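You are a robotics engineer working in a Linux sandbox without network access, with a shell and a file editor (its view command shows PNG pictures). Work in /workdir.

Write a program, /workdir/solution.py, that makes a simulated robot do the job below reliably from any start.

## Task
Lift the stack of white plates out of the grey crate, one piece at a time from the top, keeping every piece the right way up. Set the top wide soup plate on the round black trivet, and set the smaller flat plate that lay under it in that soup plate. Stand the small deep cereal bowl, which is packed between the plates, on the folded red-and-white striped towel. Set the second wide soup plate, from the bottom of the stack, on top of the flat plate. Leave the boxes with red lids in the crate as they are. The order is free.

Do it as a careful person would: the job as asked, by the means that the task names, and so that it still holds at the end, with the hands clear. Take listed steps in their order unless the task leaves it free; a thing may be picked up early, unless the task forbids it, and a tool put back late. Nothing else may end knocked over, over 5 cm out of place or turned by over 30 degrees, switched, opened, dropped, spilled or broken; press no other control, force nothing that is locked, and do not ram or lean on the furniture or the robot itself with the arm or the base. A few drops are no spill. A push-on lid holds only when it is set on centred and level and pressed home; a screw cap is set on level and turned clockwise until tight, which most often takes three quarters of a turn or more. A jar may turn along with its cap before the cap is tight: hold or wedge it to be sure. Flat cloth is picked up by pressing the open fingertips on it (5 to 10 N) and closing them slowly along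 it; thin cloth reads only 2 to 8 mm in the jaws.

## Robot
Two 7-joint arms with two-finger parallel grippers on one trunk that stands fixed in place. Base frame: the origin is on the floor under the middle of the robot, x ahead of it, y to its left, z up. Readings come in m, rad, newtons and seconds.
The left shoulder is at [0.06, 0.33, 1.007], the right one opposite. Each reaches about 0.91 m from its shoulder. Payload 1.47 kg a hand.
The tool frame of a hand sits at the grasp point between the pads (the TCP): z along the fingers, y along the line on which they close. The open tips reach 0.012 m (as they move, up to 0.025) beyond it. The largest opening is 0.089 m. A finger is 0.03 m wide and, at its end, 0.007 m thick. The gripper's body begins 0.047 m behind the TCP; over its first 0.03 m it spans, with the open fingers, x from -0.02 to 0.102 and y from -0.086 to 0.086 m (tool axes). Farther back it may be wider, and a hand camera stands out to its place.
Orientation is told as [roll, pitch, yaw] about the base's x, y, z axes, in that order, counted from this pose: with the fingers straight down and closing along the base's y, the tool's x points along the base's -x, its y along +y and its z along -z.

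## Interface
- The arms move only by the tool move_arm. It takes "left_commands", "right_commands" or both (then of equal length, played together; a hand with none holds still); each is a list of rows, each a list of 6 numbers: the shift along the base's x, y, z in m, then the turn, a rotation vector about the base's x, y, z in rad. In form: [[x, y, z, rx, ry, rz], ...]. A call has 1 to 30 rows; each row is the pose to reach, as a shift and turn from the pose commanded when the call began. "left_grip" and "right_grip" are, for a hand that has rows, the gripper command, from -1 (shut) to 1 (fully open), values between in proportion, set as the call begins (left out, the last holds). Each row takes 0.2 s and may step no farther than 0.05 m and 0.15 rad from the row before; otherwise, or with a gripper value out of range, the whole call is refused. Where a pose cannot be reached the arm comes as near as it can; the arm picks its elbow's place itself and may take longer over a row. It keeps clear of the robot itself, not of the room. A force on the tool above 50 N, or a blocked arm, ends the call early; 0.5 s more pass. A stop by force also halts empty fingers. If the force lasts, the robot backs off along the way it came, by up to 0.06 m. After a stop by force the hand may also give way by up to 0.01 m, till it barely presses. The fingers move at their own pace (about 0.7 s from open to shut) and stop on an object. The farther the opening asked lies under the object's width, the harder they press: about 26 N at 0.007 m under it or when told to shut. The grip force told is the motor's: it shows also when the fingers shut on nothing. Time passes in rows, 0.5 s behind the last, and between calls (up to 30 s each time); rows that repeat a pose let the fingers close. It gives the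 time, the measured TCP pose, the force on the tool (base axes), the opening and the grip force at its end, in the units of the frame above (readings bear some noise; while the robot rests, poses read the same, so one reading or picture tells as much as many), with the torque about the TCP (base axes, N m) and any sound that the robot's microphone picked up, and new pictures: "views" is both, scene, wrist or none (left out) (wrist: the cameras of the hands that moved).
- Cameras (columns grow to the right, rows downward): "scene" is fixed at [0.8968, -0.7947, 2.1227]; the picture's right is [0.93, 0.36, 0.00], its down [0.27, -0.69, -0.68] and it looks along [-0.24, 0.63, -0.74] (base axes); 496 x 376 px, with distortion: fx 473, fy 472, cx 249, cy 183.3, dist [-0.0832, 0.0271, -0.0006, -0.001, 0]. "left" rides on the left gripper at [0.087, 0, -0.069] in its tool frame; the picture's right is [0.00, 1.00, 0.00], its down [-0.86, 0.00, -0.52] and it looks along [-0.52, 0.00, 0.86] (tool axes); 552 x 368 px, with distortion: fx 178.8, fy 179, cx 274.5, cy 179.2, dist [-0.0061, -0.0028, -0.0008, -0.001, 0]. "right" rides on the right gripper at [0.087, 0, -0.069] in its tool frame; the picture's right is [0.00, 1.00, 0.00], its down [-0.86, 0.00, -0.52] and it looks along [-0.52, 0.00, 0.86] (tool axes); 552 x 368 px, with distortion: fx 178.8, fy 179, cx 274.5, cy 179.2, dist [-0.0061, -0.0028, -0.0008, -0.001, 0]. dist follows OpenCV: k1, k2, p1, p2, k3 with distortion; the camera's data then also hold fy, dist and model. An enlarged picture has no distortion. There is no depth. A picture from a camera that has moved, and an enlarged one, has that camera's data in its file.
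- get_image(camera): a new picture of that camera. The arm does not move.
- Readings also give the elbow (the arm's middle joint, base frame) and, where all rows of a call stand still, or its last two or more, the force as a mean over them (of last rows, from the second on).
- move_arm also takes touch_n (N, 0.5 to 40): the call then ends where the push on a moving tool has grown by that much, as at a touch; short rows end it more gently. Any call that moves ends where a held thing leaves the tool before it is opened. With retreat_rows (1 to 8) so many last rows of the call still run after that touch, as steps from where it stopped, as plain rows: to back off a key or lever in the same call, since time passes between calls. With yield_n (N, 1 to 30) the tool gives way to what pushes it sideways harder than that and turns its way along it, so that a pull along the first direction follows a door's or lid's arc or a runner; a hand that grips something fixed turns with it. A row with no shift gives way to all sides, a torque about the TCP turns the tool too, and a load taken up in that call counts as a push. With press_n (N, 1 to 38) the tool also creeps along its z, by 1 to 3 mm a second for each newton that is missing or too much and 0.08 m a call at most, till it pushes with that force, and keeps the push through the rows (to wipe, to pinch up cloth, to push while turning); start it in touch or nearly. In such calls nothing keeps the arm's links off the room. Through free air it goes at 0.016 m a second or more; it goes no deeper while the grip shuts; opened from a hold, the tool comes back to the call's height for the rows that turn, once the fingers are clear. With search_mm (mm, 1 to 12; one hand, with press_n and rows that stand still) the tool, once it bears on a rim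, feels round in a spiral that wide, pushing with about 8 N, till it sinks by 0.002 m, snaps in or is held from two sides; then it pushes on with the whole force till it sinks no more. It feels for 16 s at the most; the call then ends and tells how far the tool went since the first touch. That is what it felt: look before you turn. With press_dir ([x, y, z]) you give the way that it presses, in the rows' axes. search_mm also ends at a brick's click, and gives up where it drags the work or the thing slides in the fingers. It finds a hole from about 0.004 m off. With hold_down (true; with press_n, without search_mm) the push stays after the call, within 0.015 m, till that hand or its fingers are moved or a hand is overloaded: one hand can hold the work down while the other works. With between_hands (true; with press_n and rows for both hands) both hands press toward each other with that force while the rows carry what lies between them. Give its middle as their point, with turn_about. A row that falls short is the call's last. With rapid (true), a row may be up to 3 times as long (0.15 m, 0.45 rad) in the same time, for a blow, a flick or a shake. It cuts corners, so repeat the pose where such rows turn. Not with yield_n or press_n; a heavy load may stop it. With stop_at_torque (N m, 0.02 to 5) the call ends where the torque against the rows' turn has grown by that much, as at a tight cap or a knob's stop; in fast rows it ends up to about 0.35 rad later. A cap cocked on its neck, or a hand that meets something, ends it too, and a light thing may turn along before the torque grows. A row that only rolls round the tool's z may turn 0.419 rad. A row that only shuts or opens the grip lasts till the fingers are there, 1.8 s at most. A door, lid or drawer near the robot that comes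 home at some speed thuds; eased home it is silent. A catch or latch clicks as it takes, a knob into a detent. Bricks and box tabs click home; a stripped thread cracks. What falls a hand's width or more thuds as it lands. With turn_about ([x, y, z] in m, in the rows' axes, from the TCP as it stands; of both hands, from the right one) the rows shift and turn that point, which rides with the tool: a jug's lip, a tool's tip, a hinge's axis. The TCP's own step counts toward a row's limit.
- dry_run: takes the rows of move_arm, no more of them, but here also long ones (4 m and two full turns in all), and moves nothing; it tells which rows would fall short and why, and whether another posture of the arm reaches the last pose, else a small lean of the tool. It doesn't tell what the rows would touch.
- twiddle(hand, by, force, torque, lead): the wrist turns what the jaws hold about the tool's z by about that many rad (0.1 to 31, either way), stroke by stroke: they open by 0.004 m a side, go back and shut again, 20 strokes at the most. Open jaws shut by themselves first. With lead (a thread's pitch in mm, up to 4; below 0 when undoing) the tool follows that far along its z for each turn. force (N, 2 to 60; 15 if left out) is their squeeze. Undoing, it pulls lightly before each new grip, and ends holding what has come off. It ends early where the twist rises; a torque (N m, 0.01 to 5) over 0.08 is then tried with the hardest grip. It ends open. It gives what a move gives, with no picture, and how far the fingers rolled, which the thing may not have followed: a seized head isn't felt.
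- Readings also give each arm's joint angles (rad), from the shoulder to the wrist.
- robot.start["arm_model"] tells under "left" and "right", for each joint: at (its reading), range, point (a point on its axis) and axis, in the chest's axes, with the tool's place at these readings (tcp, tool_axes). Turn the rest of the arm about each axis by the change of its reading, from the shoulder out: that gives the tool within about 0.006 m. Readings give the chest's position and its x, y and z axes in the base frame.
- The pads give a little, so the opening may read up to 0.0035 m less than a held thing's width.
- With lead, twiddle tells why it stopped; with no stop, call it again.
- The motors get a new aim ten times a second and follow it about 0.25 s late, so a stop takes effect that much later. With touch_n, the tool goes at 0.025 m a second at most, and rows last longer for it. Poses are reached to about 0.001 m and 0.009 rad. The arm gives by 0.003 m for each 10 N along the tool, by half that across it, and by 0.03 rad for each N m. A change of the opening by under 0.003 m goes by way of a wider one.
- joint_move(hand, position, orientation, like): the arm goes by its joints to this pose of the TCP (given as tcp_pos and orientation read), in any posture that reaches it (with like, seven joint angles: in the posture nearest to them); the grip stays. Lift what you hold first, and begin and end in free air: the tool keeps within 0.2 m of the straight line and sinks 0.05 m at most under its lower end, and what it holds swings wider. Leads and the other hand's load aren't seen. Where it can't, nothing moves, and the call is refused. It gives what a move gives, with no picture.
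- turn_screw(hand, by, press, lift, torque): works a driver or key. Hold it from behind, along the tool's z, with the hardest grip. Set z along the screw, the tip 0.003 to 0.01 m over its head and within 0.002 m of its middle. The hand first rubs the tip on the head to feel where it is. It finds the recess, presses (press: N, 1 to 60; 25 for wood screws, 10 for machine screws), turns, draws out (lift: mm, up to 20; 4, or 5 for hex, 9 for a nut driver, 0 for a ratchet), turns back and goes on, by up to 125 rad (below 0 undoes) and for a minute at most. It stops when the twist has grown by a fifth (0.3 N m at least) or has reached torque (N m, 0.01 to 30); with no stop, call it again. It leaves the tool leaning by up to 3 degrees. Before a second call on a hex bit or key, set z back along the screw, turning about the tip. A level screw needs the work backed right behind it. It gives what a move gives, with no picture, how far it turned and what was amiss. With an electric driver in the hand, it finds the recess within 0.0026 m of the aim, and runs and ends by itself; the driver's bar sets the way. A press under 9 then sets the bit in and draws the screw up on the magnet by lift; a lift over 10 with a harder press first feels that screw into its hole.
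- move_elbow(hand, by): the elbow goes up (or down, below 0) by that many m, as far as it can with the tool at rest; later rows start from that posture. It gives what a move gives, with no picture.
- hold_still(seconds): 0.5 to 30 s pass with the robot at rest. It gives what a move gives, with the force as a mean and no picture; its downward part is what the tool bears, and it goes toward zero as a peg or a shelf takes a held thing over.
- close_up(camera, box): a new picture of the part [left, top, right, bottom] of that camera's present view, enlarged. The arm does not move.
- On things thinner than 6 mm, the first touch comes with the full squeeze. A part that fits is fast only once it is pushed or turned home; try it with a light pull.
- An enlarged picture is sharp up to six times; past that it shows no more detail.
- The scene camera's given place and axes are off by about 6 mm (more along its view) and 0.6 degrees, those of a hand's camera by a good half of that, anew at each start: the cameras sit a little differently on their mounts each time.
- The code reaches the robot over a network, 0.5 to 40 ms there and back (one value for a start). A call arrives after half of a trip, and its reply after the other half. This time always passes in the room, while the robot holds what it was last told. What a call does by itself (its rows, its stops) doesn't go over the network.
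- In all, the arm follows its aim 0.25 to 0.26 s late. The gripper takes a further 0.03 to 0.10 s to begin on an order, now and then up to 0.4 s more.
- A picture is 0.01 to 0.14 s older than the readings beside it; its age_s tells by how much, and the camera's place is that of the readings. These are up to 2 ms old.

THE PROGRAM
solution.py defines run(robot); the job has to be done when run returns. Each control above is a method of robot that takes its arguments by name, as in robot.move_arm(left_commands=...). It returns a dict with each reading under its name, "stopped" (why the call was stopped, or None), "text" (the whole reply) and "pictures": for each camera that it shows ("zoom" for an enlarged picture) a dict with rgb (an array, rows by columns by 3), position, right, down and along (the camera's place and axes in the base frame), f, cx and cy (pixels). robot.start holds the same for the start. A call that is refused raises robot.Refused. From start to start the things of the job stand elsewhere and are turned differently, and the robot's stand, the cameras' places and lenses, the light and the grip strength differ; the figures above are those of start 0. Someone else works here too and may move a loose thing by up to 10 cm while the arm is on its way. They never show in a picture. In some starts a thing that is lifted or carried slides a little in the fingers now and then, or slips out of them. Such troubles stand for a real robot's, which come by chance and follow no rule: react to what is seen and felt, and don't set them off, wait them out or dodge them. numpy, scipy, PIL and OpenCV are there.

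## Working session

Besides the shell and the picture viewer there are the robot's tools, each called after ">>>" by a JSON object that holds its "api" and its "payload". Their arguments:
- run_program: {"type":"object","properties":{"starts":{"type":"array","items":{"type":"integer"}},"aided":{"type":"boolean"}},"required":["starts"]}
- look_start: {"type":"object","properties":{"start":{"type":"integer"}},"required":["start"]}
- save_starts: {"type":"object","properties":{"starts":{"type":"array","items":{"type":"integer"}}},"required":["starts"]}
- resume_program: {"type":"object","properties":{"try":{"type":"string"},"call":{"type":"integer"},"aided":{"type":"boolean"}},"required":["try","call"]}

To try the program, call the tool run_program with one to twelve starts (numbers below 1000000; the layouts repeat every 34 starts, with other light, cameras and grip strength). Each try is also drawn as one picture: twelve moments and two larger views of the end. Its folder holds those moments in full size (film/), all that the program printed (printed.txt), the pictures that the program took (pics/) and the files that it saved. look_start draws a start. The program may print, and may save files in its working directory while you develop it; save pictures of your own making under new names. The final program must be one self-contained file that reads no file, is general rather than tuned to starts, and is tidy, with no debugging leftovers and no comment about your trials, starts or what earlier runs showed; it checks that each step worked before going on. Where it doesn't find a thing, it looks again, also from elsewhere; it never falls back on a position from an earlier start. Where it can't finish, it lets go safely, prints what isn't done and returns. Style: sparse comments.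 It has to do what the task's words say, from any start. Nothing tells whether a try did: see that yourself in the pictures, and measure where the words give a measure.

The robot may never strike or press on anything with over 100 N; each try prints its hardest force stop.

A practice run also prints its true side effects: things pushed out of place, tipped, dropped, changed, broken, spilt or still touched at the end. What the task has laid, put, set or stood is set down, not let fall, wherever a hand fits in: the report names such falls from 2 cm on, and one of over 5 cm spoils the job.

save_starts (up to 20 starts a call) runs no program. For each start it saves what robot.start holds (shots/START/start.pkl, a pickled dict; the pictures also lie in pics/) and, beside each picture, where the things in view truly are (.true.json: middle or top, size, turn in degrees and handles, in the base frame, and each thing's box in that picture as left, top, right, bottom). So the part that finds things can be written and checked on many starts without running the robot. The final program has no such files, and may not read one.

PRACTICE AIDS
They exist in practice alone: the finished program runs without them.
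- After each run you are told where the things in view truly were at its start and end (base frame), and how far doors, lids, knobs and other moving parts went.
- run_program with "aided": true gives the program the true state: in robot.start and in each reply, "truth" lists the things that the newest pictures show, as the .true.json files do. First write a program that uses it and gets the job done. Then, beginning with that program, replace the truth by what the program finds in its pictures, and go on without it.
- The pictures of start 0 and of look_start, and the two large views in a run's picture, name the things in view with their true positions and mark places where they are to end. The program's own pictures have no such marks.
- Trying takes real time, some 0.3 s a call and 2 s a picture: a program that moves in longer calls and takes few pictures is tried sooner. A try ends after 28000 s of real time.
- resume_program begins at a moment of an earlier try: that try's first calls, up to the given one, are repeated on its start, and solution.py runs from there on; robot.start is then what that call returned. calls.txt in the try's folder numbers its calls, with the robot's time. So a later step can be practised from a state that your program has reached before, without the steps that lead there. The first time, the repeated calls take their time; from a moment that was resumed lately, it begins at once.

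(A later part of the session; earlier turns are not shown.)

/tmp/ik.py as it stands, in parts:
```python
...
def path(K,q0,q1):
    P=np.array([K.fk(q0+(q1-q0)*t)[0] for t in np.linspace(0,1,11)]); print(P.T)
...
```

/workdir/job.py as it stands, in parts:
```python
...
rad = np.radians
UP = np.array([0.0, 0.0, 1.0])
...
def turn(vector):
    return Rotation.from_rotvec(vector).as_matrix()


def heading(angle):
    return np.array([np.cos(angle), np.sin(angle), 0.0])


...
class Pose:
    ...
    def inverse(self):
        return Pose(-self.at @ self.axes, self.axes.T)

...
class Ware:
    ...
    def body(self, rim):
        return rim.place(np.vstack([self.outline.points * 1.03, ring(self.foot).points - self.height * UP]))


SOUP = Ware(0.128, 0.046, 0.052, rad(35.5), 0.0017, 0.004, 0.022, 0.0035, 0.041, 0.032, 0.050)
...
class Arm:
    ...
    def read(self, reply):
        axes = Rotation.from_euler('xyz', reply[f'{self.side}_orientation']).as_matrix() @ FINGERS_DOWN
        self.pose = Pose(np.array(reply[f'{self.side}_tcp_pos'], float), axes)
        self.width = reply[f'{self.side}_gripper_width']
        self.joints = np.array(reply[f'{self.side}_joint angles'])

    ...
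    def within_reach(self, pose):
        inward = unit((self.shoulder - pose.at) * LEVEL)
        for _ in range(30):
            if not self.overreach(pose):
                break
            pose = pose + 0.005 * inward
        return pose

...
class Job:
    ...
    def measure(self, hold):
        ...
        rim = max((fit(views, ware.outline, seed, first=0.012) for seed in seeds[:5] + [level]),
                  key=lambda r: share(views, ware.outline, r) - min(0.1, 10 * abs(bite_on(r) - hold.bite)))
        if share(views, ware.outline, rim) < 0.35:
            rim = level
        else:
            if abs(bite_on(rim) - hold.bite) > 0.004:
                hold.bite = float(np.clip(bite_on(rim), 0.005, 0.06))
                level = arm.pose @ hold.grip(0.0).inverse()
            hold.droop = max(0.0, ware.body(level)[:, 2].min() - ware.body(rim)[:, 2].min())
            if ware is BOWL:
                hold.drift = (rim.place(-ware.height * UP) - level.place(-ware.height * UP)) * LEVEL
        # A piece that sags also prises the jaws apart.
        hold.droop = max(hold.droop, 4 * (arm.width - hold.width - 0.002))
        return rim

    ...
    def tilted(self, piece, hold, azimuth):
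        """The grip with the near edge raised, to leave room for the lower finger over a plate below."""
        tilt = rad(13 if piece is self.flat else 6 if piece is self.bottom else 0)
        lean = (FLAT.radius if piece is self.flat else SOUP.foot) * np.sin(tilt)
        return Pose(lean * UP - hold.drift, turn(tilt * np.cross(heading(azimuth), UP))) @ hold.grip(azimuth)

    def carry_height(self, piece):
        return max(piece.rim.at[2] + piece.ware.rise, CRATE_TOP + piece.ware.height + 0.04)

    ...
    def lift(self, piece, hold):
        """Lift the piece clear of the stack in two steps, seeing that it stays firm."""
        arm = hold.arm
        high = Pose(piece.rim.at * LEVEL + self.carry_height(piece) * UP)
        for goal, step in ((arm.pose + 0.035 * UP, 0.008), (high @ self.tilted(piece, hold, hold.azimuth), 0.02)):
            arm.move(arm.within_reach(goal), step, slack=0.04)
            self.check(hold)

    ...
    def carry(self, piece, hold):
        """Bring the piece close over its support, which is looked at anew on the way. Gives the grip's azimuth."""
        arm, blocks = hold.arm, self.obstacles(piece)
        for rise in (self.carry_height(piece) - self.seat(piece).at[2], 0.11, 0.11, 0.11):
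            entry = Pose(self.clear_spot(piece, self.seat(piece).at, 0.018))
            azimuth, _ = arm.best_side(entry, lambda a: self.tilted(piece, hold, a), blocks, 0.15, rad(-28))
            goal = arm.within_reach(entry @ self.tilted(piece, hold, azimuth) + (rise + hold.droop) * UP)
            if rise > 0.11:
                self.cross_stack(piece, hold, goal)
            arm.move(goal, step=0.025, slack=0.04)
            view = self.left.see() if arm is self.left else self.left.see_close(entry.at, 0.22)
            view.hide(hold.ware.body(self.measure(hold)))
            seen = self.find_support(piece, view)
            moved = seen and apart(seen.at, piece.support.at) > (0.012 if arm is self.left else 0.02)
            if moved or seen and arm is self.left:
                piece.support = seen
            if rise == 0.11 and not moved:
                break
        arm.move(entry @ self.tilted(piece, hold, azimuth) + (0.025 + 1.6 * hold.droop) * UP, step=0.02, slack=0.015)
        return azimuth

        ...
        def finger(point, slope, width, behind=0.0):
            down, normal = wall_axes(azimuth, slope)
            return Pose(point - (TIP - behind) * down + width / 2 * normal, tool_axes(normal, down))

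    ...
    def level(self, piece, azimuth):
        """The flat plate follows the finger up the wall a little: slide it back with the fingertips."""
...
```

```bash
cd /workdir && cat /tmp/stub.py && cat wrap.py && cat /tmp/slides.py && cat summ.py && ls runs | tail -30
```

```text
import sys; sys.path.insert(0,'/workdir')
from wrap import run
"""development wrapper: runs job.py, logs calls and the truth (never passed on to the job)"""
import sys,pickle,inspect,time,traceback,numpy as np
sys.path.insert(0,'/workdir')
import job
np.set_printoptions(precision=3,suppress=True,linewidth=200)
NAMES=('striped soup bowl','side plate','cereal bowl','trivet','folded tea towel','dish soap','plastic crate','oblong box lid','square box lid')
import json,os
FAULT=json.load(open('/workdir/fault.json')).get(os.getcwd().split('start')[-1]) if os.path.exists('/workdir/fault.json') else None
class Proxy:
    def __init__(s,robot): s.robot=robot; s.start=robot.start; s.Refused=robot.Refused; s.log=[]; s.prev=set(); s.n=0; s.state=robot.start
    def fault(s,who,kw):
        # practice only: let the held piece fall after so much path, to exercise the recovery
        h='left' if 'left_commands' in kw else 'right'
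        if not FAULT or not who or who[0] not in('lift','carry'): return
        fr=[f for f in inspect.stack(0) if f.function=='transfer'][0].frame.f_locals
        if fr['self'].pieces.index(fr['piece'])!=FAULT[0]: return
        rows=np.array(kw[h+'_commands']); L=np.linalg.norm(rows[:,:3],axis=1)
        if L[-1]<FAULT[1]: FAULT[1]-=L[-1]; return
        k=int(np.argmax(L>=FAULT[1])); FAULT.clear(); print('FAULT')
        s.robot.move_arm(**{h+'_commands':rows[:k+1].tolist()})
        for wd in (0.02,0.03,0.042): s.robot.move_arm(**{h+'_commands':[[0]*6],h+'_grip':2*wd/0.0888-1})
        s.robot.move_arm(**{h+'_commands':[[0,0,.02,0,0,0],[0,0,.04,0,0,0]]})
        return s.robot.move_arm(**{h+'_commands':[[0]*6]*4,h+'_grip':-1})
    def __getattr__(s,name):
        def call(**kw):
            who=[f.function for f in inspect.stack(0)[1:] if f.filename.endswith('job.py') and f.function not in('send','move','look','see','run','shift','<lambda>','transfer','lookouts','locate')]
            tag='<'.join(who[:2]); s.n+=1
            r=s.fault(who,kw) if name=='move_arm' else None
            r=r or getattr(s.robot,name)(**kw)
            if 'clock' in r:
                s.state=r; h=kw.get('hand') or ('left' if 'left_commands' in kw else 'right')
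                ex={k[:34]:str(v)[:70 if 'stopped' in k else 200] for k,v in r.items() if 'joints allow' not in k and not k.startswith(('left_','right_','chest')) and k not in('text','truth','pictures','clock','stopped')}
                if ex or not tag.startswith(('grip<withdraw','unroll','calibrate')):
                    print(s.n,'%.0f'%r['clock'],h[0],tag if name=='move_arm' else name,r[h+'_tcp_pos'],'F',r[h+'_wrist_force'],'T%.2f'%np.linalg.norm(r[h+'_torque']),'w',r[h+'_gripper_width'],'q',np.round(np.array(r[h+'_joint angles'])[[0,1,4,5]],1),ex or '')
            if r.get('pictures'):
                s.log.append(dict(r,state=s.state,tag=tag,n=s.n,cam=kw.get('camera')))
                cur=set('%s %s t%s'%(t['name'][:8],t['centre'],t.get('tilt')) for t in r.get('truth') or [] if t['name'] in NAMES)
                if cur-s.prev: print('      ',' | '.join(sorted(cur-s.prev)))
                s.prev|=cur
            return {k:v for k,v in r.items() if k!='truth'}
        return call
def spy(owner,name,show):
    f=getattr(owner,name)
    def g(*a,**k):
        r=f(*a,**k); t=show(a,r)
        if t: print('   ~',name,t)
        return r
    setattr(owner,name,g)
P=lambda p:'None' if p is None else '%s t%.0f'%(np.round(p.at,4).tolist(),np.degrees(p.tilt))
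def run(robot):
    sys.stdout=open('trace.txt','w',buffering=1)
    spy(job,'best_fit',lambda a,r:P(r)+(' %s'%np.array([v.share(a[1],r) for v in a[0]]) if r else '')+' r%.3f'%np.linalg.norm(a[1].points[0]))
    spy(job,'find_towel',lambda a,r:P(r)); spy(job,'find_bottle',lambda a,r:r and P(r.pose))
    spy(job.Job,'measure',lambda a,r:'bite %.4f droop %.3f'%(a[1].bite,a[1].droop))
    spy(job.Job,'plan_hold',lambda a,r:'az %.0f skew %.0f'%(np.degrees(r.azimuth)%360,np.degrees(r.skew)))
    spy(job.Job,'survey',lambda a,r:'stack %s'%a[0].stack); spy(job.Job,'grasp',lambda a,r:'bite %.4f'%a[2].bite)
    p=Proxy(robot)
    try: job.run(p)
    except Exception: traceback.print_exc(file=sys.stdout); raise
    finally: pickle.dump(p.log,open('log.pkl','wb'))
import sys; sys.path.insert(0,'/workdir')
import pickle,glob,re,numpy as np
from job import *
def bites(d):
    out=[]; cur=None; pose=None
    for l in open(d+'/trace.txt'):
        if 'grasp bite' in l: cur=[]; out.append((float(l.split()[-1]),cur))
        m=re.match(r'\d+ (\d+) ([lr]) (\S+) \[(.*?)\].* w ([\d.]+)',l)
        if m:
            pose=(int(m[1]),m[2],m[3],np.array(eval('['+m[4]+']')),float(m[5]))
            if 'left the tool' in l and cur is not None: cur.append('OUT')
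        elif l.startswith('       ') and pose and cur is not None and pose[2].split('<')[0] in('lift','carry','cross_stack'):
            for t in l.strip().split(' | '):
                m=re.match(r'(striped|side pla|cereal b) +\[(.*?)\] t(\d+)',t)
                if m:
                    c=np.array(eval('['+m[2]+']')); r=np.linalg.norm(c-pose[3])
                    if r<0.15 and (m[1]=='cereal b')==(pose[1]=='r'): cur.append((m[1][:2],pose[0],r,int(m[3]),c[2]))
    return out
for d in sorted(glob.glob('runs/0[234]*_*')):
    try: B=bites(d)
    except FileNotFoundError: continue
    for b,c in B:
        v={}
        for x in c:
            if x!='OUT' and (x[1] not in v or x[4]>v[x[1]][4]): v[x[1]]=x
        v=list(v.values())
        if 'OUT' in c or v and np.ptp([x[2] for x in v])>0.004:
            print(d[5:],'%.0f'%(1000*b),v and v[0][0],' '.join('%.0f/t%d'%(1000*x[2],x[3]) for x in v),'OUT'*('OUT' in c))
import sys,re,pickle,glob,os,numpy as np
def final(d):
    L=pickle.load(open(d+'/log.pkl','rb')); last={}; first={}
    for r in L:
        tr=r.get('truth') or []
        for n in set(t['name'] for t in tr):
            v=sorted([t for t in tr if t['name']==n],key=lambda t:t['centre'][2])
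            if n=='striped soup bowl' and len(v)<2 and n in last:
                t=v[0]; o=last[n]; k=int(np.argmin([np.linalg.norm(np.subtract(a['centre'],t['centre'])) for a in o]))
                if len(o)==2 and o[1]['centre'][2]>1.0 and t['centre'][2]>0.96: k=1
                o=list(o); o[k]=t; v=sorted(o,key=lambda t:t['centre'][2])
            last[n]=v; first.setdefault(n,v)
    return first,last
for d in sorted(sum([glob.glob('runs/%s_*'%a) for a in sys.argv[1:]],[]),key=lambda d:(d[:8],int(d.split('start')[1]))):
    if not os.path.exists(d+'/log.pkl'): print(d,'no log'); continue
    f,l=final(d); T=open(d+'/trace.txt').read()
    def off(a,b): return '%2.0f/t%s'%(1000*np.linalg.norm(np.subtract(a['centre'],b['centre'])[:2]),a.get('tilt'))
    try:
        s=l['striped soup bowl']; o='top %s flat %s last %s bowl %s'%(off(s[0],l['trivet'][0]),off(l['side plate'][0],s[0]),off(s[1],s[0]),off(l['cereal bowl'][0],l['folded tea towel'][0]))
    except Exception as e: o=repr(e)
    b=[]; 
    for blk in T.split('~ plan_hold')[1:]:
        m=re.findall(r'measure bite ([\d.]+) droop ([\d.]+)',blk)
        b.append('-'.join('%.0f%s'%(1000*float(x),'v%.0f'%(1000*float(y)) if float(y)>0.008 else '') for x,y in m))
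    mv=[n for n in('trivet','folded tea towel') if n in f and np.linalg.norm(np.subtract(f[n][0]['centre'],l[n][0]['centre']))>0.008]
    print(d[5:],o,'|',' '.join(b),'|',*re.findall(r'^(?:Trying|Stopped|Traceback|The ).*',T,re.M),*re.findall(r"'heard': '(.*?)'",T),*(['moved',mv] if mv else []),'short%d'%T.count('out of reach') if 'out of reach' in T else '')
040_start327
040_start330
040_start333
041_start303
041_start315
041_start330
042_start101
042_start102
042_start111
042_start169
042_start217
042_start224
042_start225
042_start235
042_start303
042_start315
042_start324
042_start330
043_start224
044_start232
045_start400
045_start401
045_start402
045_start403
045_start404
045_start405
045_start406
045_start407
045_start408
045_start409
```

```bash
cd /workdir && python3 /tmp/slides.py | tail -70
```

```text
021_start23 41 st 115/t0 115/t1 120/t1 121/t1 
021_start23 41 st 116/t1 115/t6 116/t6 122/t6 
021_start24 41 st 114/t1 113/t1 118/t1 117/t1 
021_start24 41 st 113/t1 113/t7 113/t7 117/t7 
021_start25 41 st 114/t1 113/t1 119/t1 119/t0 
021_start25 41 st 113/t1 114/t7 117/t7 117/t7 
021_start28 41 st 117/t1 124/t16 
021_start28 37 si 89/t6 89/t15 84/t15 85/t15 
021_start28 41 st 117/t0 116/t6 119/t6 120/t6 
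021_start29 41 st 115/t0 115/t1 119/t1 123/t1 
021_start32 41 st 115/t1 115/t6 121/t6 121/t6 
021_start7 41 st 115/t2 114/t1 117/t2 121/t1 
025_start24 41 st 113/t1 113/t1 113/t2 119/t0 
028_start47 41 st 115/t0 114/t0 115/t1 118/t0 
028_start7 41 st 114/t2 125/t13 
028_start9 41 st 116/t0 115/t1 OUT
028_start9 36 st 117/t11 124/t2 
029_start101 32 ce 75/t2 75/t6 78/t10 80/t9 
029_start101 41 st 114/t2 115/t7 118/t7 118/t7 
030_start101 32 ce 75/t0 76/t5 89/t41 90/t40 
030_start101 41 st 113/t3 114/t5 119/t6 119/t6 
030_start102 32 ce 74/t1 73/t1 78/t6 78/t6 
030_start105 41 st 116/t1 116/t1 118/t1 121/t0 
030_start111 41 st 115/t2 116/t7 121/t6 120/t7 
030_start119 41 st 115/t0 115/t0 113/t0 120/t1 
030_start120 32 ce 75/t0 75/t1 80/t7 84/t7 
030_start124 41 st 114/t1 114/t1 118/t0 122/t0 
030_start128 41 st 116/t1 116/t6 120/t6 121/t6 
037_start209 41 st 114/t1 122/t2 122/t2 123/t1 
037_start217 41 st 114/t0 114/t1 120/t1 120/t0 
037_start217 38 si 88/t6 86/t15 84/t15 84/t15 
037_start217 32 ce 73/t0 94/t48 
037_start220 41 st 112/t2 113/t1 120/t2 124/t2 
037_start220 41 st 112/t1 113/t6 121/t7 122/t7 
038_start224 41 st 113/t2 113/t1 145/t13 
038_start225 38 si 89/t7 89/t15 86/t15 84/t16 
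038_start225 32 ce 72/t1 87/t42 
038_start228 41 st 113/t0 112/t1 121/t1 120/t0 
038_start232 41 st 114/t2 113/t7 119/t6 118/t6 
038_start235 38 si 88/t7 88/t14 82/t16 84/t17 
039_start232 41 st 113/t0 113/t6 118/t6 118/t6 
041_start315 41 st 114/t1 120/t20 
041_start315 41 st 117/t2 120/t6 124/t9 124/t10 
041_start330 41 st 116/t1 116/t1 122/t1 122/t0 
042_start101 41 st 114/t2 114/t2 119/t2 119/t2 
042_start101 41 st 113/t2 129/t22 
042_start102 41 st 116/t1 115/t7 119/t7 120/t7 
042_start111 38 si 88/t7 88/t15 87/t15 84/t15 
042_start217 41 st 114/t1 114/t5 120/t6 120/t6 
042_start224 41 st 113/t2 113/t2 OUT
042_start224 33 st 121/t2 OUT
042_start224 41 st 113/t2 113/t6 OUT
042_start225 41 st 116/t2 115/t2 116/t2 119/t1 
042_start225 41 st 115/t1 115/t6 118/t7 120/t8 
042_start235 41 st 115/t2 116/t6 128/t24 
042_start315 41 st 116/t2 117/t6 121/t6 121/t6 
042_start324 41 st 117/t1 117/t1 120/t1 123/t0 
045_start400 41 st 114/t2 115/t1 OUT
045_start400 33 st 121/t14 120/t1 121/t1 124/t2 
045_start400 39 st 115/t5 119/t6 119/t7 119/t7 
045_start403 32 ce 74/t0 74/t0 80/t5 79/t5 
045_start405 41 st 115/t1 116/t0 OUT
045_start407 41 st 115/t2 114/t2 119/t2 120/t2 
```

```bash
cd /workdir && cp job.py /tmp/job_v10.py && python3 - <<'EOF'
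s=open('job.py').read()
s=s.replace('''    def carry_height(self, piece):
''','''    def cradled(self, piece, hold, azimuth):
        """The grip for the way: the far edge of a soup plate raised, so that it lies on the lower finger."""
        if hold.ware is not SOUP:
            return self.tilted(piece, hold, azimuth)
        grip = hold.grip(azimuth)
        return Pose(grip.at + 0.01 * UP, turn(rad(22) * np.cross(UP, heading(azimuth))) @ grip.axes)

    def carry_height(self, piece):
''')
s=s.replace("(high @ self.tilted(piece, hold, hold.azimuth), 0.02)","(high @ self.cradled(piece, hold, hold.azimuth), 0.02)")
s=s.replace('''            goal = arm.within_reach(entry @ self.tilted(piece, hold, azimuth) + (rise + hold.droop) * UP)
''','''            grip = (self.cradled if rise > 0.11 else self.tilted)(piece, hold, azimuth)
            goal = arm.within_reach(entry @ grip + (rise + hold.droop) * UP)
''')
open('job.py','w').write(s)
EOF
python3 - <<'EOF'
import sys; sys.path.insert(0,'/workdir')
from job import *
g=SOUP.grip(0.0,0,0.041); print(g.z, turn(rad(22)*np.cross(UP,heading(0)))@g.z)
EOF
cp /tmp/stub.py solution.py
```

```text
[-0.81411552 -0.         -0.58070296] [-0.97236992  0.         -0.23344536]
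```

>>> {"api": "run_program", "payload": {"starts": [224,405,400,9], "aided": true}}

```text
start 224: the program ran to its end; ended at 283 s after 213 calls; force stops 0; side effects: none; picture: runs/046_start224/film.png
truly, at the start (base frame, m): striped soup bowl middle [0.759, -0.175, 1.188], turned 0.0 degrees; trivet middle [0.874, 0.133, 0.919], turned -87.0 degrees; side plate middle [0.75, -0.18, 1.168], turned 0.0 degrees; cereal bowl middle [0.75, -0.18, 1.129], turned 0.0 degrees; folded tea towel middle [0.6, 0.121, 0.918], turned -67.0 degrees; striped soup bowl middle [0.75, -0.18, 1.113], turned 0.0 degrees
truly, at the end (base frame, m): striped soup bowl middle [0.878, 0.13, 0.952], turned -28.0 degrees; trivet middle [0.874, 0.133, 0.919], turned -87.0 degrees; side plate middle [0.878, 0.131, 0.949], turned 14.0 degrees; cereal bowl middle [0.601, 0.122, 0.961], turned 35.0 degrees; folded tea towel middle [0.6, 0.121, 0.918], turned -67.0 degrees; striped soup bowl middle [0.877, 0.13, 0.969], turned 32.0 degrees
truly, parts that move: top sink unit drawer slides from 0 (shut) to 475 (open) mm: 0 at the start, 0 to 0 on the way, 0 at the end; second sink unit drawer slides from 0 (shut) to 475 (open) mm: 0 at the start, 0 to 0 on the way, 0 at the end

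start 405: the program ran to its end; ended at 292 s after 217 calls; force stops 0; side effects: none; picture: runs/046_start405/film.png
truly, at the start (base frame, m): striped soup bowl middle [0.709, -0.175, 1.188], turned 0.0 degrees; trivet middle [0.814, 0.188, 0.919], turned -75.0 degrees; side plate middle [0.7, -0.18, 1.168], turned 0.0 degrees; cereal bowl middle [0.7, -0.18, 1.129], turned 0.0 degrees; folded tea towel middle [0.563, 0.1, 0.918], turned -79.0 degrees; striped soup bowl middle [0.7, -0.18, 1.113], turned 0.0 degrees
truly, at the end (base frame, m): striped soup bowl middle [0.82, 0.189, 0.952], turned -23.0 degrees; trivet middle [0.814, 0.188, 0.919], turned -75.0 degrees; side plate middle [0.82, 0.19, 0.949], turned 15.0 degrees; cereal bowl middle [0.568, 0.098, 0.961], turned 20.0 degrees; folded tea towel middle [0.564, 0.1, 0.918], turned -79.0 degrees; striped soup bowl middle [0.821, 0.189, 0.969], turned 39.0 degrees; oblong box lid middle [0.7, -0.18, 1.081], turned 0.0 degrees; food box middle [0.7, -0.18, 1.051], turned 0.0 degrees
truly, parts that move: top sink unit drawer slides from 0 (shut) to 475 (open) mm: 0 at the start, 0 to 0 on the way, 0 at the end; second sink unit drawer slides from 0 (shut) to 475 (open) mm: 0 at the start, 0 to 0 on the way, 0 at the end

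start 400: the program ran to its end; ended at 282 s after 213 calls; force stops 0; side effects: none; picture: runs/046_start400/film.png
truly, at the start (base frame, m): striped soup bowl middle [0.709, -0.125, 1.188], turned 0.0 degrees; trivet middle [0.815, 0.246, 0.919], turned -175.0 degrees; side plate middle [0.7, -0.13, 1.168], turned 0.0 degrees; cereal bowl middle [0.7, -0.13, 1.129], turned 0.0 degrees; folded tea towel middle [0.553, 0.181, 0.918], turned 96.0 degrees; striped soup bowl middle [0.7, -0.13, 1.113], turned 0.0 degrees
truly, at the end (base frame, m): striped soup bowl middle [0.818, 0.235, 0.952], turned -21.0 degrees; trivet middle [0.815, 0.246, 0.919], turned -175.0 degrees; side plate middle [0.811, 0.242, 0.949], turned 16.0 degrees; cereal bowl middle [0.553, 0.182, 0.961], turned 29.0 degrees; folded tea towel middle [0.553, 0.181, 0.918], turned 96.0 degrees; striped soup bowl middle [0.818, 0.235, 0.969], turned 45.0 degrees; oblong box lid middle [0.7, -0.13, 1.081], turned 0.0 degrees
truly, parts that move: second sink unit drawer slides from 0 (shut) to 475 (open) mm: 0 at the start, 0 to 0 on the way, 0 at the end; top sink unit drawer slides from 0 (shut) to 475 (open) mm: 0 at the start, 0 to 0 on the way, 0 at the end

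start 9: the program ran to its end; ended at 315 s after 231 calls; force stops 0; side effects: none; picture: runs/046_start9/film.png
truly, at the start (base frame, m): striped soup bowl middle [0.759, -0.125, 1.188], turned 0.0 degrees; trivet middle [0.915, 0.233, 0.919], turned -170.0 degrees; side plate middle [0.75, -0.13, 1.168], turned 0.0 degrees; cereal bowl middle [0.75, -0.13, 1.129], turned 0.0 degrees; folded tea towel middle [0.616, 0.177, 0.918], turned 62.0 degrees; striped soup bowl middle [0.75, -0.13, 1.113], turned 0.0 degrees
truly, at the end (base frame, m): striped soup bowl middle [0.9, 0.231, 0.952], turned -23.0 degrees; trivet middle [0.915, 0.233, 0.919], turned -170.0 degrees; side plate middle [0.9, 0.232, 0.949], turned 16.0 degrees; cereal bowl middle [0.624, 0.181, 0.961], turned 34.0 degrees; folded tea towel middle [0.617, 0.177, 0.918], turned 62.0 degrees; striped soup bowl middle [0.899, 0.233, 0.969], turned 42.0 degrees
truly, parts that move: top sink unit drawer slides from 0 (shut) to 475 (open) mm: 0 at the start, 0 to 0 on the way, 0 at the end; second sink unit drawer slides from 0 (shut) to 475 (open) mm: 0 at the start, 0 to 0 on the way, 0 at the end
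```

```bash
cd /workdir && python3 summ.py 046; sed -i "s/runs\/0\[234\]\*_\*/runs\/'+sys.argv[1]+'_*/" /tmp/slides.py; sed -i "s/if 'OUT' in c or v and np.ptp(\[x\[2\] for x in v\])>0.004/if 'OUT' in c or v and np.ptp([x[2] for x in v])>float(sys.argv[2])/" /tmp/slides.py; python3 /tmp/slides.py 046 -1; grep -n "lift\|cross_stack\|carry\|measure" runs/046_start224/trace.txt | head -30 | cut -c1-220
```

```text
046_start9 top 15/t0 flat  1/t0 last  2/t0 bowl  8/t0 | 41-36-32-32 44-44-44-44 40-40-40v9-40v14 46-46-36-36 | pop snap 
046_start224 top  5/t0 flat  1/t0 last  1/t0 bowl  1/t0 | 35-35-35-35 29-29-29-29 32-32-36-36 41-41-41-41 | pop snap 
046_start400 top 11/t0 flat 10/t4 last  0/t4 bowl  1/t0 | 41-41-41-41 39-39-46-46 32-32-32-32v9 41-41-41-41 | 
046_start405 top  6/t0 flat  1/t1 last  1/t1 bowl  4/t0 | 41-41-33-33 38-38-38-43 32-32-41v11-41 41-41-35-35 | 
046_start224 41 st 118/t2 118/t22 121/t22 122/t1 
046_start224 40 si 97/t5 97/t14 97/t14 97/t14 
046_start224 32 ce 76/t2 76/t3 75/t3 76/t3 
046_start224 41 st 114/t2 114/t21 114/t22 114/t7 
046_start400 41 st 113/t2 114/t22 114/t22 114/t2 
046_start400 39 si 84/t5 84/t15 83/t15 84/t15 
046_start400 32 ce 75/t4 75/t5 75/t5 75/t5 
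046_start400 41 st 114/t1 113/t23 115/t23 115/t5 
046_start405 41 st 116/t0 116/t21 121/t22 121/t3 
046_start405 38 si 90/t6 89/t14 90/t15 84/t15 
046_start405 32 ce 75/t3 75/t4 75/t4 75/t4 
046_start405 41 st 115/t1 116/t22 121/t22 122/t5 
046_start9 41 st 114/t1 114/t22 122/t22 123/t0 
046_start9 40 si 86/t9 85/t15 84/t15 84/t15 
046_start9 32 ce 75/t2 75/t3 75/t3 76/t6 
046_start9 41 st 114/t2 114/t21 117/t23 117/t6 
25:24 49 l lift [0.6491, -0.1452, 1.2347] F [-0.4, -0.4, -4.7] T0.58 w 0.0043 q [ 0.7  0.5 -0.6  0.9] {'heard': 'snap'}
28:   ~ measure bite 0.0353 droop 0.003
29:27 52 l lift [0.6499, -0.1465, 1.2599] F [0.0, 0.2, -5.3] T0.59 w 0.0043 q [ 0.9  0.4 -1.2  0.4] 
31:   ~ measure bite 0.0353 droop 0.001
32:30 55 l cross_stack<carry [0.659, -0.1218, 1.2603] F [0.9, 0.5, -5.6] T0.61 w 0.0043 q [ 0.8  0.3 -1.2  0.3] 
33:31 56 l cross_stack<carry [0.6681, -0.0962, 1.2613] F [-0.5, -0.6, -5.6] T0.64 w 0.0043 q [ 0.8  0.3 -1.2  0.2] 
34:32 57 l cross_stack<carry [0.6801, -0.0655, 1.261] F [0.5, 0.1, -5.2] T0.58 w 0.0043 q [ 0.7  0.3 -1.1  0.1] 
35:33 59 l cross_stack<carry [0.6913, -0.0398, 1.2614] F [-0.1, -0.8, -5.1] T0.60 w 0.0043 q [ 0.6  0.3 -1.   0. ] 
36:34 60 l cross_stack<carry [0.7021, -0.0111, 1.2618] F [-0.1, 0.3, -4.7] T0.62 w 0.0039 q [ 0.3  0.2 -0.8 -0. ] 
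37:35 63 l carry [0.7858, 0.2106, 1.2642] F [0.4, 1.0, -5.0] T0.57 w 0.0039 q [-0.9  0.9 -0.5  0.4] 
39:   ~ measure bite 0.0353 droop 0.002
41:39 68 l carry [0.7876, 0.2105, 1.082] F [-0.6, 0.5, -5.3] T0.62 w 0.0039 q [-0.8  0.9 -0.5  0.5] 
44:   ~ measure bite 0.0353 droop 0.003
46:43 70 l carry [0.7842, 0.2076, 0.9981] F [-0.6, 0.3, -4.6] T0.60 w 0.0039 q [-0.8  1.  -0.6  0.3] 
86:80 122 l lift [0.682, -0.0826, 1.212] F [-0.2, -0.9, -3.5] T0.34 w 0.0053 q [0.3 0.4 0.7 0.5] 
88:   ~ measure bite 0.0294 droop 0.005
89:83 124 l lift [0.6825, -0.0834, 1.2534] F [0.0, 0.4, -3.4] T0.28 w 0.0053 q [0.4 0.5 0.5 0.8] 
92:   ~ measure bite 0.0294 droop 0.005
93:86 126 l cross_stack<carry [0.69, -0.0605, 1.2561] F [0.4, -0.1, -3.8] T0.32 w 0.0053 q [0.4 0.4 0.5 0.8] 
94:87 127 l cross_stack<carry [0.701, -0.0293, 1.2563] F [0.1, 0.4, -3.2] T0.29 w 0.0053 q [0.3 0.4 0.5 0.8] 
95:88 128 l cross_stack<carry [0.7087, -0.0035, 1.2576] F [-0.4, 0.4, -3.3] T0.31 w 0.0053 q [0.3 0.4 0.5 0.8] 
96:89 129 l cross_stack<carry [0.7188, 0.0265, 1.2559] F [-0.6, -0.7, -3.4] T0.32 w 0.0053 q [0.2 0.4 0.6 0.8] 
97:90 130 l cross_stack<carry [0.7287, 0.0534, 1.2598] F [0.1, 0.3, -4.0] T0.33 w 0.0053 q [0.2 0.4 0.6 0.9] 
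98:91 132 l carry [0.776, 0.2, 1.2653] F [-0.3, -0.7, -3.1] T0.28 w 0.0053 q [0.  0.5 0.6 1. ] 
101:   ~ measure bite 0.0294 droop 0.004
103:95 135 l carry [0.808, 0.1926, 1.1138] F [-0.8, -1.2, -2.5] T0.31 w 0.0053 q [0.  0.5 0.8 0.7] 
106:   ~ measure bite 0.0294 droop 0.005
108:99 138 l carry [0.8055, 0.1923, 1.0304] F [0.0, 0.7, -2.9] T0.35 w 0.0053 q [-0.   0.6  0.9  0.5] 
142:131 187 r lift [0.6808, -0.1568, 1.187] F [-0.9, 0.1, -3.6] T0.26 w 0.0135 q [0.1 0.3 0.2 1.2] 
144:   ~ measure bite 0.0320 droop 0.002
```

```bash
cd /workdir && python3 - <<'EOF'
s=open('job.py').read()
s=s.replace("hold.droop = max(0.0, ware.body(level)[:, 2].min() - ware.body(rim)[:, 2].min())","hold.droop = max(0.0, -ware.height - ware.body(level.inverse() @ rim)[:, 2].min())")
open('job.py','w').write(s)
EOF
cp job.py /tmp/job_v11.py; ls runs/046_start224/film | head -20; cat mont.py | head -30
```

```text
00_0s.png
01_19s.png
02_38s.png
03_57s.png
04_76s.png
05_97s.png
06_122s.png
07_146s.png
08_172s.png
09_205s.png
10_248s.png
11_283s.png
import pickle,numpy as np,cv2
from PIL import Image
def load(s): return pickle.load(open(f'shots/{s}/start.pkl','rb'))
for k in range(3):
    ims=[]
    for s in range(12*k,12*k+12):
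        if s<34:
            im=load(s)['pictures']['scene']['rgb'].copy()
            cv2.putText(im,str(s),(5,20),0,0.7,(255,255,0),2)
        else: im=np.zeros((376,496,3),np.uint8)
        ims.append(im)
    Image.fromarray(np.vstack([np.hstack(ims[i*4:i*4+4]) for i in range(3)])).save(f'view/scene{k}.png')
```

View /workdir/runs/046_start224/film.png

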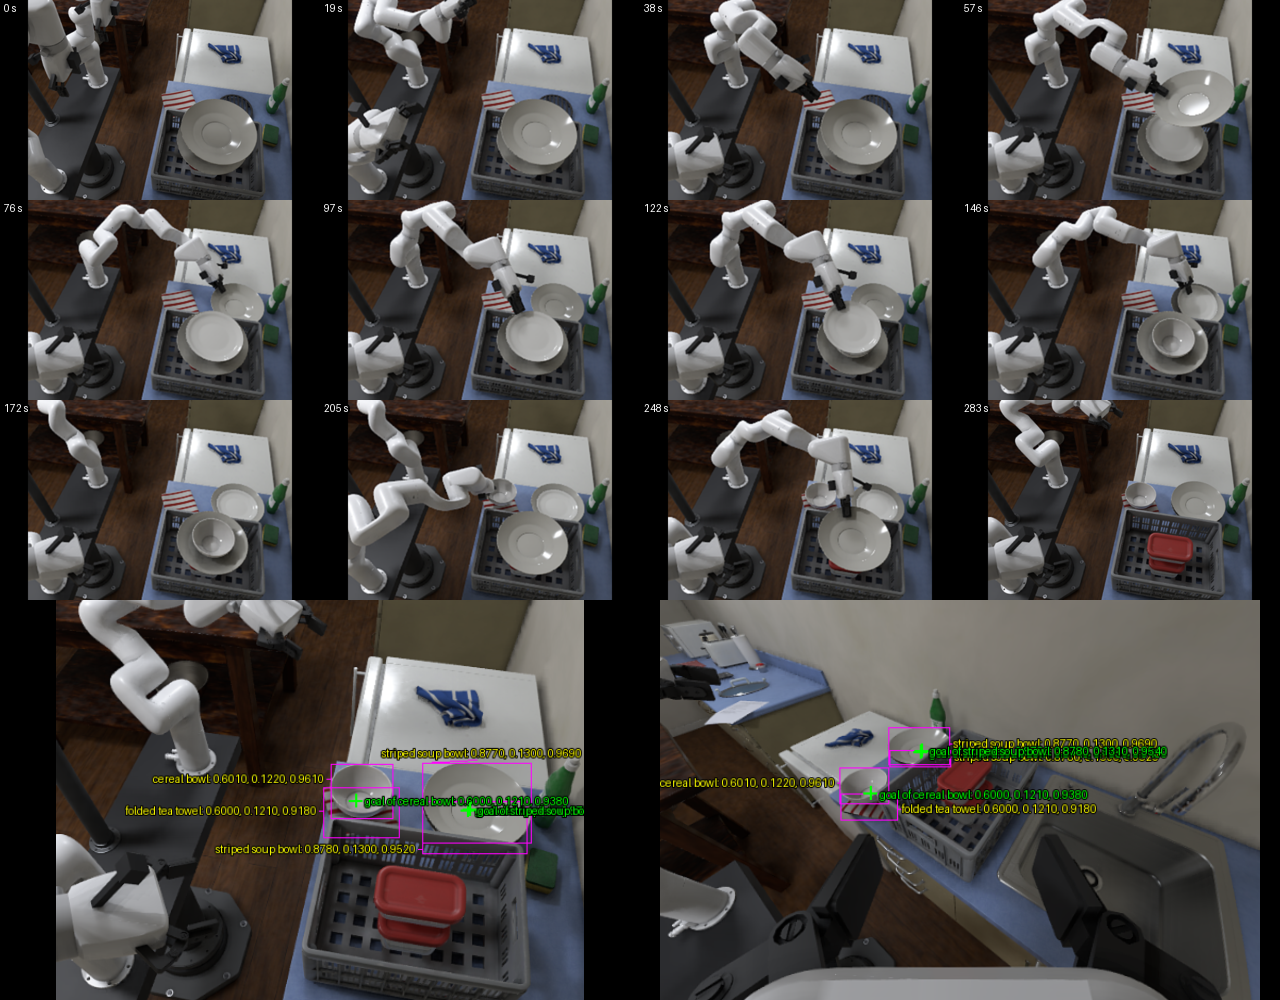

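>>> {"api": "run_program", "payload": {"starts": [410,411,412,413,414,415,416,417,418,419,420,421], "aided": true}}

```text
start 410: the program ran to its end; ended at 273 s after 214 calls; force stops 0; side effects: none; picture: runs/047_start410/film.png
truly, at the start (base frame, m): striped soup bowl middle [0.809, -0.175, 1.188], turned 0.0 degrees; trivet middle [0.89, 0.152, 0.919], turned 40.0 degrees; side plate middle [0.8, -0.18, 1.168], turned 0.0 degrees; cereal bowl middle [0.8, -0.18, 1.129], turned 0.0 degrees; folded tea towel middle [0.665, 0.15, 0.918], turned 0.0 degrees; striped soup bowl middle [0.8, -0.18, 1.113], turned 0.0 degrees
truly, at the end (base frame, m): striped soup bowl middle [0.889, 0.155, 0.952], turned -6.0 degrees; trivet middle [0.89, 0.152, 0.919], turned 40.0 degrees; side plate middle [0.89, 0.157, 0.949], turned 12.0 degrees; cereal bowl middle [0.663, 0.154, 0.961], turned 32.0 degrees; folded tea towel middle [0.665, 0.15, 0.918], turned 0.0 degrees; striped soup bowl middle [0.887, 0.157, 0.969], turned 17.0 degrees
truly, parts that move: top sink unit drawer slides from 0 (shut) to 475 (open) mm: 0 at the start, 0 to 0 on the way, 0 at the end; second sink unit drawer slides from 0 (shut) to 475 (open) mm: 0 at the start, 0 to 0 on the way, 0 at the end

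start 411: the program ran to its end; ended at 285 s after 214 calls; force stops 0; side effects: none; picture: runs/047_start411/film.png
truly, at the start (base frame, m): striped soup bowl middle [0.759, -0.125, 1.188], turned 0.0 degrees; trivet middle [0.885, 0.237, 0.919], turned -175.0 degrees; side plate middle [0.75, -0.13, 1.168], turned 0.0 degrees; cereal bowl middle [0.75, -0.13, 1.129], turned 0.0 degrees; folded tea towel middle [0.638, 0.204, 0.918], turned 121.0 degrees; striped soup bowl middle [0.75, -0.13, 1.113], turned 0.0 degrees
truly, at the end (base frame, m): striped soup bowl middle [0.891, 0.234, 0.952], turned -21.0 degrees; trivet middle [0.885, 0.237, 0.919], turned -175.0 degrees; side plate middle [0.881, 0.244, 0.95], turned 16.0 degrees; cereal bowl middle [0.637, 0.203, 0.961], turned 27.0 degrees; folded tea towel middle [0.638, 0.204, 0.918], turned 121.0 degrees; striped soup bowl middle [0.89, 0.236, 0.969], turned 42.0 degrees
truly, parts that move: top sink unit drawer slides from 0 (shut) to 475 (open) mm: 0 at the start, 0 to 0 on the way, 0 at the end; second sink unit drawer slides from 0 (shut) to 475 (open) mm: 0 at the start, 0 to 0 on the way, 0 at the end

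start 412: the program ran to its end; ended at 287 s after 213 calls; force stops 0; side effects: none; picture: runs/047_start412/film.png
truly, at the start (base frame, m): striped soup bowl middle [0.759, -0.125, 1.188], turned 0.0 degrees; trivet middle [0.869, 0.176, 0.919], turned 15.0 degrees; side plate middle [0.75, -0.13, 1.168], turned 0.0 degrees; cereal bowl middle [0.75, -0.13, 1.129], turned 0.0 degrees; folded tea towel middle [0.624, 0.231, 0.918], turned 73.0 degrees; striped soup bowl middle [0.75, -0.13, 1.113], turned 0.0 degrees
truly, at the end (base frame, m): striped soup bowl middle [0.872, 0.173, 0.952], turned -24.0 degrees; trivet middle [0.869, 0.176, 0.919], turned 15.0 degrees; side plate middle [0.866, 0.179, 0.949], turned 13.0 degrees; cereal bowl middle [0.623, 0.232, 0.961], turned 29.0 degrees; folded tea towel middle [0.624, 0.231, 0.918], turned 73.0 degrees; striped soup bowl middle [0.874, 0.176, 0.969], turned 34.0 degrees
truly, parts that move: top sink unit drawer slides from 0 (shut) to 475 (open) mm: 0 at the start, 0 to 0 on the way, 0 at the end; second sink unit drawer slides from 0 (shut) to 475 (open) mm: 0 at the start, 0 to 0 on the way, 0 at the end

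start 413: the program ran to its end; ended at 280 s after 213 calls; force stops 0; side effects: none; picture: runs/047_start413/film.png
truly, at the start (base frame, m): striped soup bowl middle [0.759, -0.125, 1.188], turned 0.0 degrees; trivet middle [0.838, 0.225, 0.919], turned 5.0 degrees; side plate middle [0.75, -0.13, 1.168], turned 0.0 degrees; cereal bowl middle [0.75, -0.13, 1.129], turned 0.0 degrees; folded tea towel middle [0.597, 0.236, 0.918], turned -66.0 degrees; striped soup bowl middle [0.75, -0.13, 1.113], turned 0.0 degrees
truly, at the end (base frame, m): striped soup bowl middle [0.839, 0.223, 0.952], turned -23.0 degrees; trivet middle [0.838, 0.225, 0.919], turned 5.0 degrees; side plate middle [0.839, 0.223, 0.949], turned 15.0 degrees; cereal bowl middle [0.597, 0.233, 0.961], turned 35.0 degrees; folded tea towel middle [0.597, 0.236, 0.918], turned -66.0 degrees; striped soup bowl middle [0.839, 0.225, 0.969], turned 41.0 degrees
truly, parts that move: top sink unit drawer slides from 0 (shut) to 475 (open) mm: 0 at the start, 0 to 0 on the way, 0 at the end; second sink unit drawer slides from 0 (shut) to 475 (open) mm: 0 at the start, 0 to 0 on the way, 0 at the end

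start 414: the program ran to its end; ended at 282 s after 213 calls; force stops 0; side effects: none; picture: runs/047_start414/film.png
truly, at the start (base frame, m): striped soup bowl middle [0.809, -0.125, 1.188], turned 0.0 degrees; trivet middle [0.893, 0.163, 0.919], turned 165.0 degrees; side plate middle [0.8, -0.13, 1.168], turned 0.0 degrees; cereal bowl middle [0.8, -0.13, 1.129], turned 0.0 degrees; folded tea towel middle [0.655, 0.178, 0.918], turned 110.0 degrees; striped soup bowl middle [0.8, -0.13, 1.113], turned 0.0 degrees
truly, at the end (base frame, m): striped soup bowl middle [0.889, 0.165, 0.952], turned -25.0 degrees; trivet middle [0.893, 0.163, 0.919], turned 165.0 degrees; side plate middle [0.89, 0.167, 0.949], turned 11.0 degrees; cereal bowl middle [0.653, 0.178, 0.961], turned 30.0 degrees; folded tea towel middle [0.655, 0.178, 0.918], turned 110.0 degrees; striped soup bowl middle [0.888, 0.167, 0.969], turned 24.0 degrees
truly, parts that move: top sink unit drawer slides from 0 (shut) to 475 (open) mm: 0 at the start, 0 to 0 on the way, 0 at the end; second sink unit drawer slides from 0 (shut) to 475 (open) mm: 0 at the start, 0 to 0 on the way, 0 at the end

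start 415: the program ran to its end; ended at 283 s after 205 calls; force stops 0; side effects: none; picture: runs/047_start415/film.png
truly, at the start (base frame, m): striped soup bowl middle [0.809, -0.125, 1.188], turned 0.0 degrees; trivet middle [0.893, 0.206, 0.919], turned -156.0 degrees; side plate middle [0.8, -0.13, 1.168], turned 0.0 degrees; cereal bowl middle [0.8, -0.13, 1.129], turned 0.0 degrees; folded tea towel middle [0.646, 0.146, 0.918], turned 115.0 degrees; striped soup bowl middle [0.8, -0.13, 1.113], turned 0.0 degrees
truly, at the end (base frame, m): striped soup bowl middle [0.901, 0.202, 0.952], turned -22.0 degrees; trivet middle [0.893, 0.206, 0.919], turned -156.0 degrees; side plate middle [0.892, 0.212, 0.95], turned 15.0 degrees; cereal bowl middle [0.645, 0.146, 0.961], turned 6.0 degrees; folded tea towel middle [0.646, 0.146, 0.918], turned 115.0 degrees; striped soup bowl middle [0.8, -0.13, 1.112], turned 0.0 degrees
truly, parts that move: top sink unit drawer slides from 0 (shut) to 475 (open) mm: 0 at the start, 0 to 0 on the way, 0 at the end; second sink unit drawer slides from 0 (shut) to 475 (open) mm: 0 at the start, 0 to 0 on the way, 0 at the end

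start 416: the program ran to its end; ended at 286 s after 216 calls; force stops 0; side effects: none; picture: runs/047_start416/film.png
truly, at the start (base frame, m): striped soup bowl middle [0.709, -0.125, 1.188], turned 0.0 degrees; trivet middle [0.799, 0.158, 0.919], turned -171.0 degrees; side plate middle [0.7, -0.13, 1.168], turned 0.0 degrees; cereal bowl middle [0.7, -0.13, 1.129], turned 0.0 degrees; folded tea towel middle [0.554, 0.141, 0.918], turned 155.0 degrees; striped soup bowl middle [0.7, -0.13, 1.113], turned 0.0 degrees
truly, at the end (base frame, m): striped soup bowl middle [0.803, 0.154, 0.952], turned -27.0 degrees; trivet middle [0.799, 0.158, 0.919], turned -171.0 degrees; side plate middle [0.8, 0.16, 0.949], turned 10.0 degrees; cereal bowl middle [0.559, 0.139, 0.961], turned 17.0 degrees; folded tea towel middle [0.554, 0.141, 0.918], turned 155.0 degrees; striped soup bowl middle [0.806, 0.153, 0.969], turned 39.0 degrees; oblong box lid middle [0.7, -0.13, 1.081], turned 0.0 degrees
truly, parts that move: second sink unit drawer slides from 0 (shut) to 475 (open) mm: 0 at the start, 0 to 0 on the way, 0 at the end; top sink unit drawer slides from 0 (shut) to 475 (open) mm: 0 at the start, 0 to 0 on the way, 0 at the end

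start 417: the program ran to its end; ended at 292 s after 216 calls; force stops 0; side effects: none; picture: runs/047_start417/film.png
truly, at the start (base frame, m): striped soup bowl middle [0.759, -0.125, 1.188], turned 0.0 degrees; trivet middle [0.915, 0.233, 0.919], turned -170.0 degrees; side plate middle [0.75, -0.13, 1.168], turned 0.0 degrees; cereal bowl middle [0.75, -0.13, 1.129], turned 0.0 degrees; folded tea towel middle [0.616, 0.177, 0.918], turned 62.0 degrees; striped soup bowl middle [0.75, -0.13, 1.113], turned 0.0 degrees
truly, at the end (base frame, m): striped soup bowl middle [0.899, 0.234, 0.952], turned -22.0 degrees; trivet middle [0.915, 0.233, 0.919], turned -170.0 degrees; side plate middle [0.9, 0.234, 0.949], turned 16.0 degrees; cereal bowl middle [0.618, 0.179, 0.961], turned 32.0 degrees; folded tea towel middle [0.616, 0.177, 0.918], turned 62.0 degrees; striped soup bowl middle [0.901, 0.237, 0.969], turned 42.0 degrees
truly, parts that move: top sink unit drawer slides from 0 (shut) to 475 (open) mm: 0 at the start, 0 to 0 on the way, 0 at the end; second sink unit drawer slides from 0 (shut) to 475 (open) mm: 0 at the start, 0 to 0 on the way, 0 at the end

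start 418: the program ran to its end; ended at 295 s after 217 calls; force stops 0; side effects: none; picture: runs/047_start418/film.png
truly, at the start (base frame, m): striped soup bowl middle [0.709, -0.175, 1.188], turned 0.0 degrees; trivet middle [0.825, 0.174, 0.919], turned -5.0 degrees; side plate middle [0.7, -0.18, 1.168], turned 0.0 degrees; cereal bowl middle [0.7, -0.18, 1.129], turned 0.0 degrees; folded tea towel middle [0.55, 0.12, 0.918], turned -49.0 degrees; striped soup bowl middle [0.7, -0.18, 1.113], turned 0.0 degrees
truly, at the end (base frame, m): striped soup bowl middle [0.823, 0.171, 0.952], turned -25.0 degrees; trivet middle [0.825, 0.174, 0.919], turned -5.0 degrees; side plate middle [0.821, 0.173, 0.949], turned 16.0 degrees; cereal bowl middle [0.553, 0.118, 0.961], turned 35.0 degrees; folded tea towel middle [0.551, 0.12, 0.918], turned -49.0 degrees; striped soup bowl middle [0.823, 0.172, 0.969], turned 38.0 degrees; oblong box lid middle [0.7, -0.18, 1.081], turned 0.0 degrees; food box middle [0.7, -0.18, 1.051], turned 0.0 degrees
truly, parts that move: top sink unit drawer slides from 0 (shut) to 475 (open) mm: 0 at the start, 0 to 0 on the way, 0 at the end; second sink unit drawer slides from 0 (shut) to 475 (open) mm: 0 at the start, 0 to 0 on the way, 0 at the end

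start 419: the program ran to its end; ended at 284 s after 213 calls; force stops 0; side effects: none; picture: runs/047_start419/film.png
truly, at the start (base frame, m): striped soup bowl middle [0.759, -0.175, 1.188], turned 0.0 degrees; trivet middle [0.851, 0.179, 0.919], turned 114.0 degrees; side plate middle [0.75, -0.18, 1.168], turned 0.0 degrees; cereal bowl middle [0.75, -0.18, 1.129], turned 0.0 degrees; folded tea towel middle [0.597, 0.12, 0.918], turned 25.0 degrees; striped soup bowl middle [0.75, -0.18, 1.113], turned 0.0 degrees
truly, at the end (base frame, m): striped soup bowl middle [0.85, 0.178, 0.952], turned -25.0 degrees; trivet middle [0.851, 0.179, 0.919], turned 114.0 degrees; side plate middle [0.85, 0.179, 0.949], turned 13.0 degrees; cereal bowl middle [0.596, 0.124, 0.961], turned 29.0 degrees; folded tea towel middle [0.597, 0.12, 0.918], turned 25.0 degrees; striped soup bowl middle [0.843, 0.179, 0.969], turned 37.0 degrees
truly, parts that move: top sink unit drawer slides from 0 (shut) to 475 (open) mm: 0 at the start, 0 to 0 on the way, 0 at the end; second sink unit drawer slides from 0 (shut) to 475 (open) mm: 0 at the start, 0 to 0 on the way, 0 at the end

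start 420: the program ran to its end; ended at 287 s after 214 calls; force stops 0; side effects: none; picture: runs/047_start420/film.png
truly, at the start (base frame, m): striped soup bowl middle [0.809, -0.075, 1.188], turned 0.0 degrees; trivet middle [0.931, 0.287, 0.919], turned -103.0 degrees; side plate middle [0.8, -0.08, 1.168], turned 0.0 degrees; cereal bowl middle [0.8, -0.08, 1.129], turned 0.0 degrees; folded tea towel middle [0.68, 0.261, 0.918], turned -2.0 degrees; striped soup bowl middle [0.8, -0.08, 1.113], turned 0.0 degrees
truly, at the end (base frame, m): striped soup bowl middle [0.937, 0.286, 0.952], turned -22.0 degrees; trivet middle [0.931, 0.287, 0.919], turned -103.0 degrees; side plate middle [0.933, 0.288, 0.949], turned 21.0 degrees; cereal bowl middle [0.681, 0.264, 0.961], turned -5.0 degrees; folded tea towel middle [0.68, 0.261, 0.918], turned -2.0 degrees; striped soup bowl middle [0.937, 0.288, 0.969], turned 36.0 degrees
truly, parts that move: top sink unit drawer slides from 0 (shut) to 475 (open) mm: 0 at the start, 0 to 0 on the way, 0 at the end; second sink unit drawer slides from 0 (shut) to 475 (open) mm: 0 at the start, 0 to 0 on the way, 0 at the end

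start 421: the program ran to its end; ended at 286 s after 213 calls; force stops 0; side effects: none; picture: runs/047_start421/film.png
truly, at the start (base frame, m): striped soup bowl middle [0.709, -0.075, 1.188], turned 0.0 degrees; trivet middle [0.823, 0.282, 0.919], turned -88.0 degrees; side plate middle [0.7, -0.08, 1.168], turned 0.0 degrees; cereal bowl middle [0.7, -0.08, 1.129], turned 0.0 degrees; folded tea towel middle [0.582, 0.299, 0.918], turned -176.0 degrees; striped soup bowl middle [0.7, -0.08, 1.113], turned 0.0 degrees
truly, at the end (base frame, m): striped soup bowl middle [0.825, 0.282, 0.952], turned -20.0 degrees; trivet middle [0.823, 0.282, 0.919], turned -88.0 degrees; side plate middle [0.825, 0.282, 0.949], turned 19.0 degrees; cereal bowl middle [0.582, 0.297, 0.961], turned 15.0 degrees; folded tea towel middle [0.582, 0.299, 0.918], turned -176.0 degrees; striped soup bowl middle [0.824, 0.287, 0.969], turned 44.0 degrees
truly, parts that move: top sink unit drawer slides from 0 (shut) to 475 (open) mm: 0 at the start, 0 to 0 on the way, 0 at the end; second sink unit drawer slides from 0 (shut) to 475 (open) mm: 0 at the start, 0 to 0 on the way, 0 at the end; tap spout turns from 0 (shut) to 60 (open) degrees: 0 at the start, 0 to 0 on the way, 0 at the end
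```

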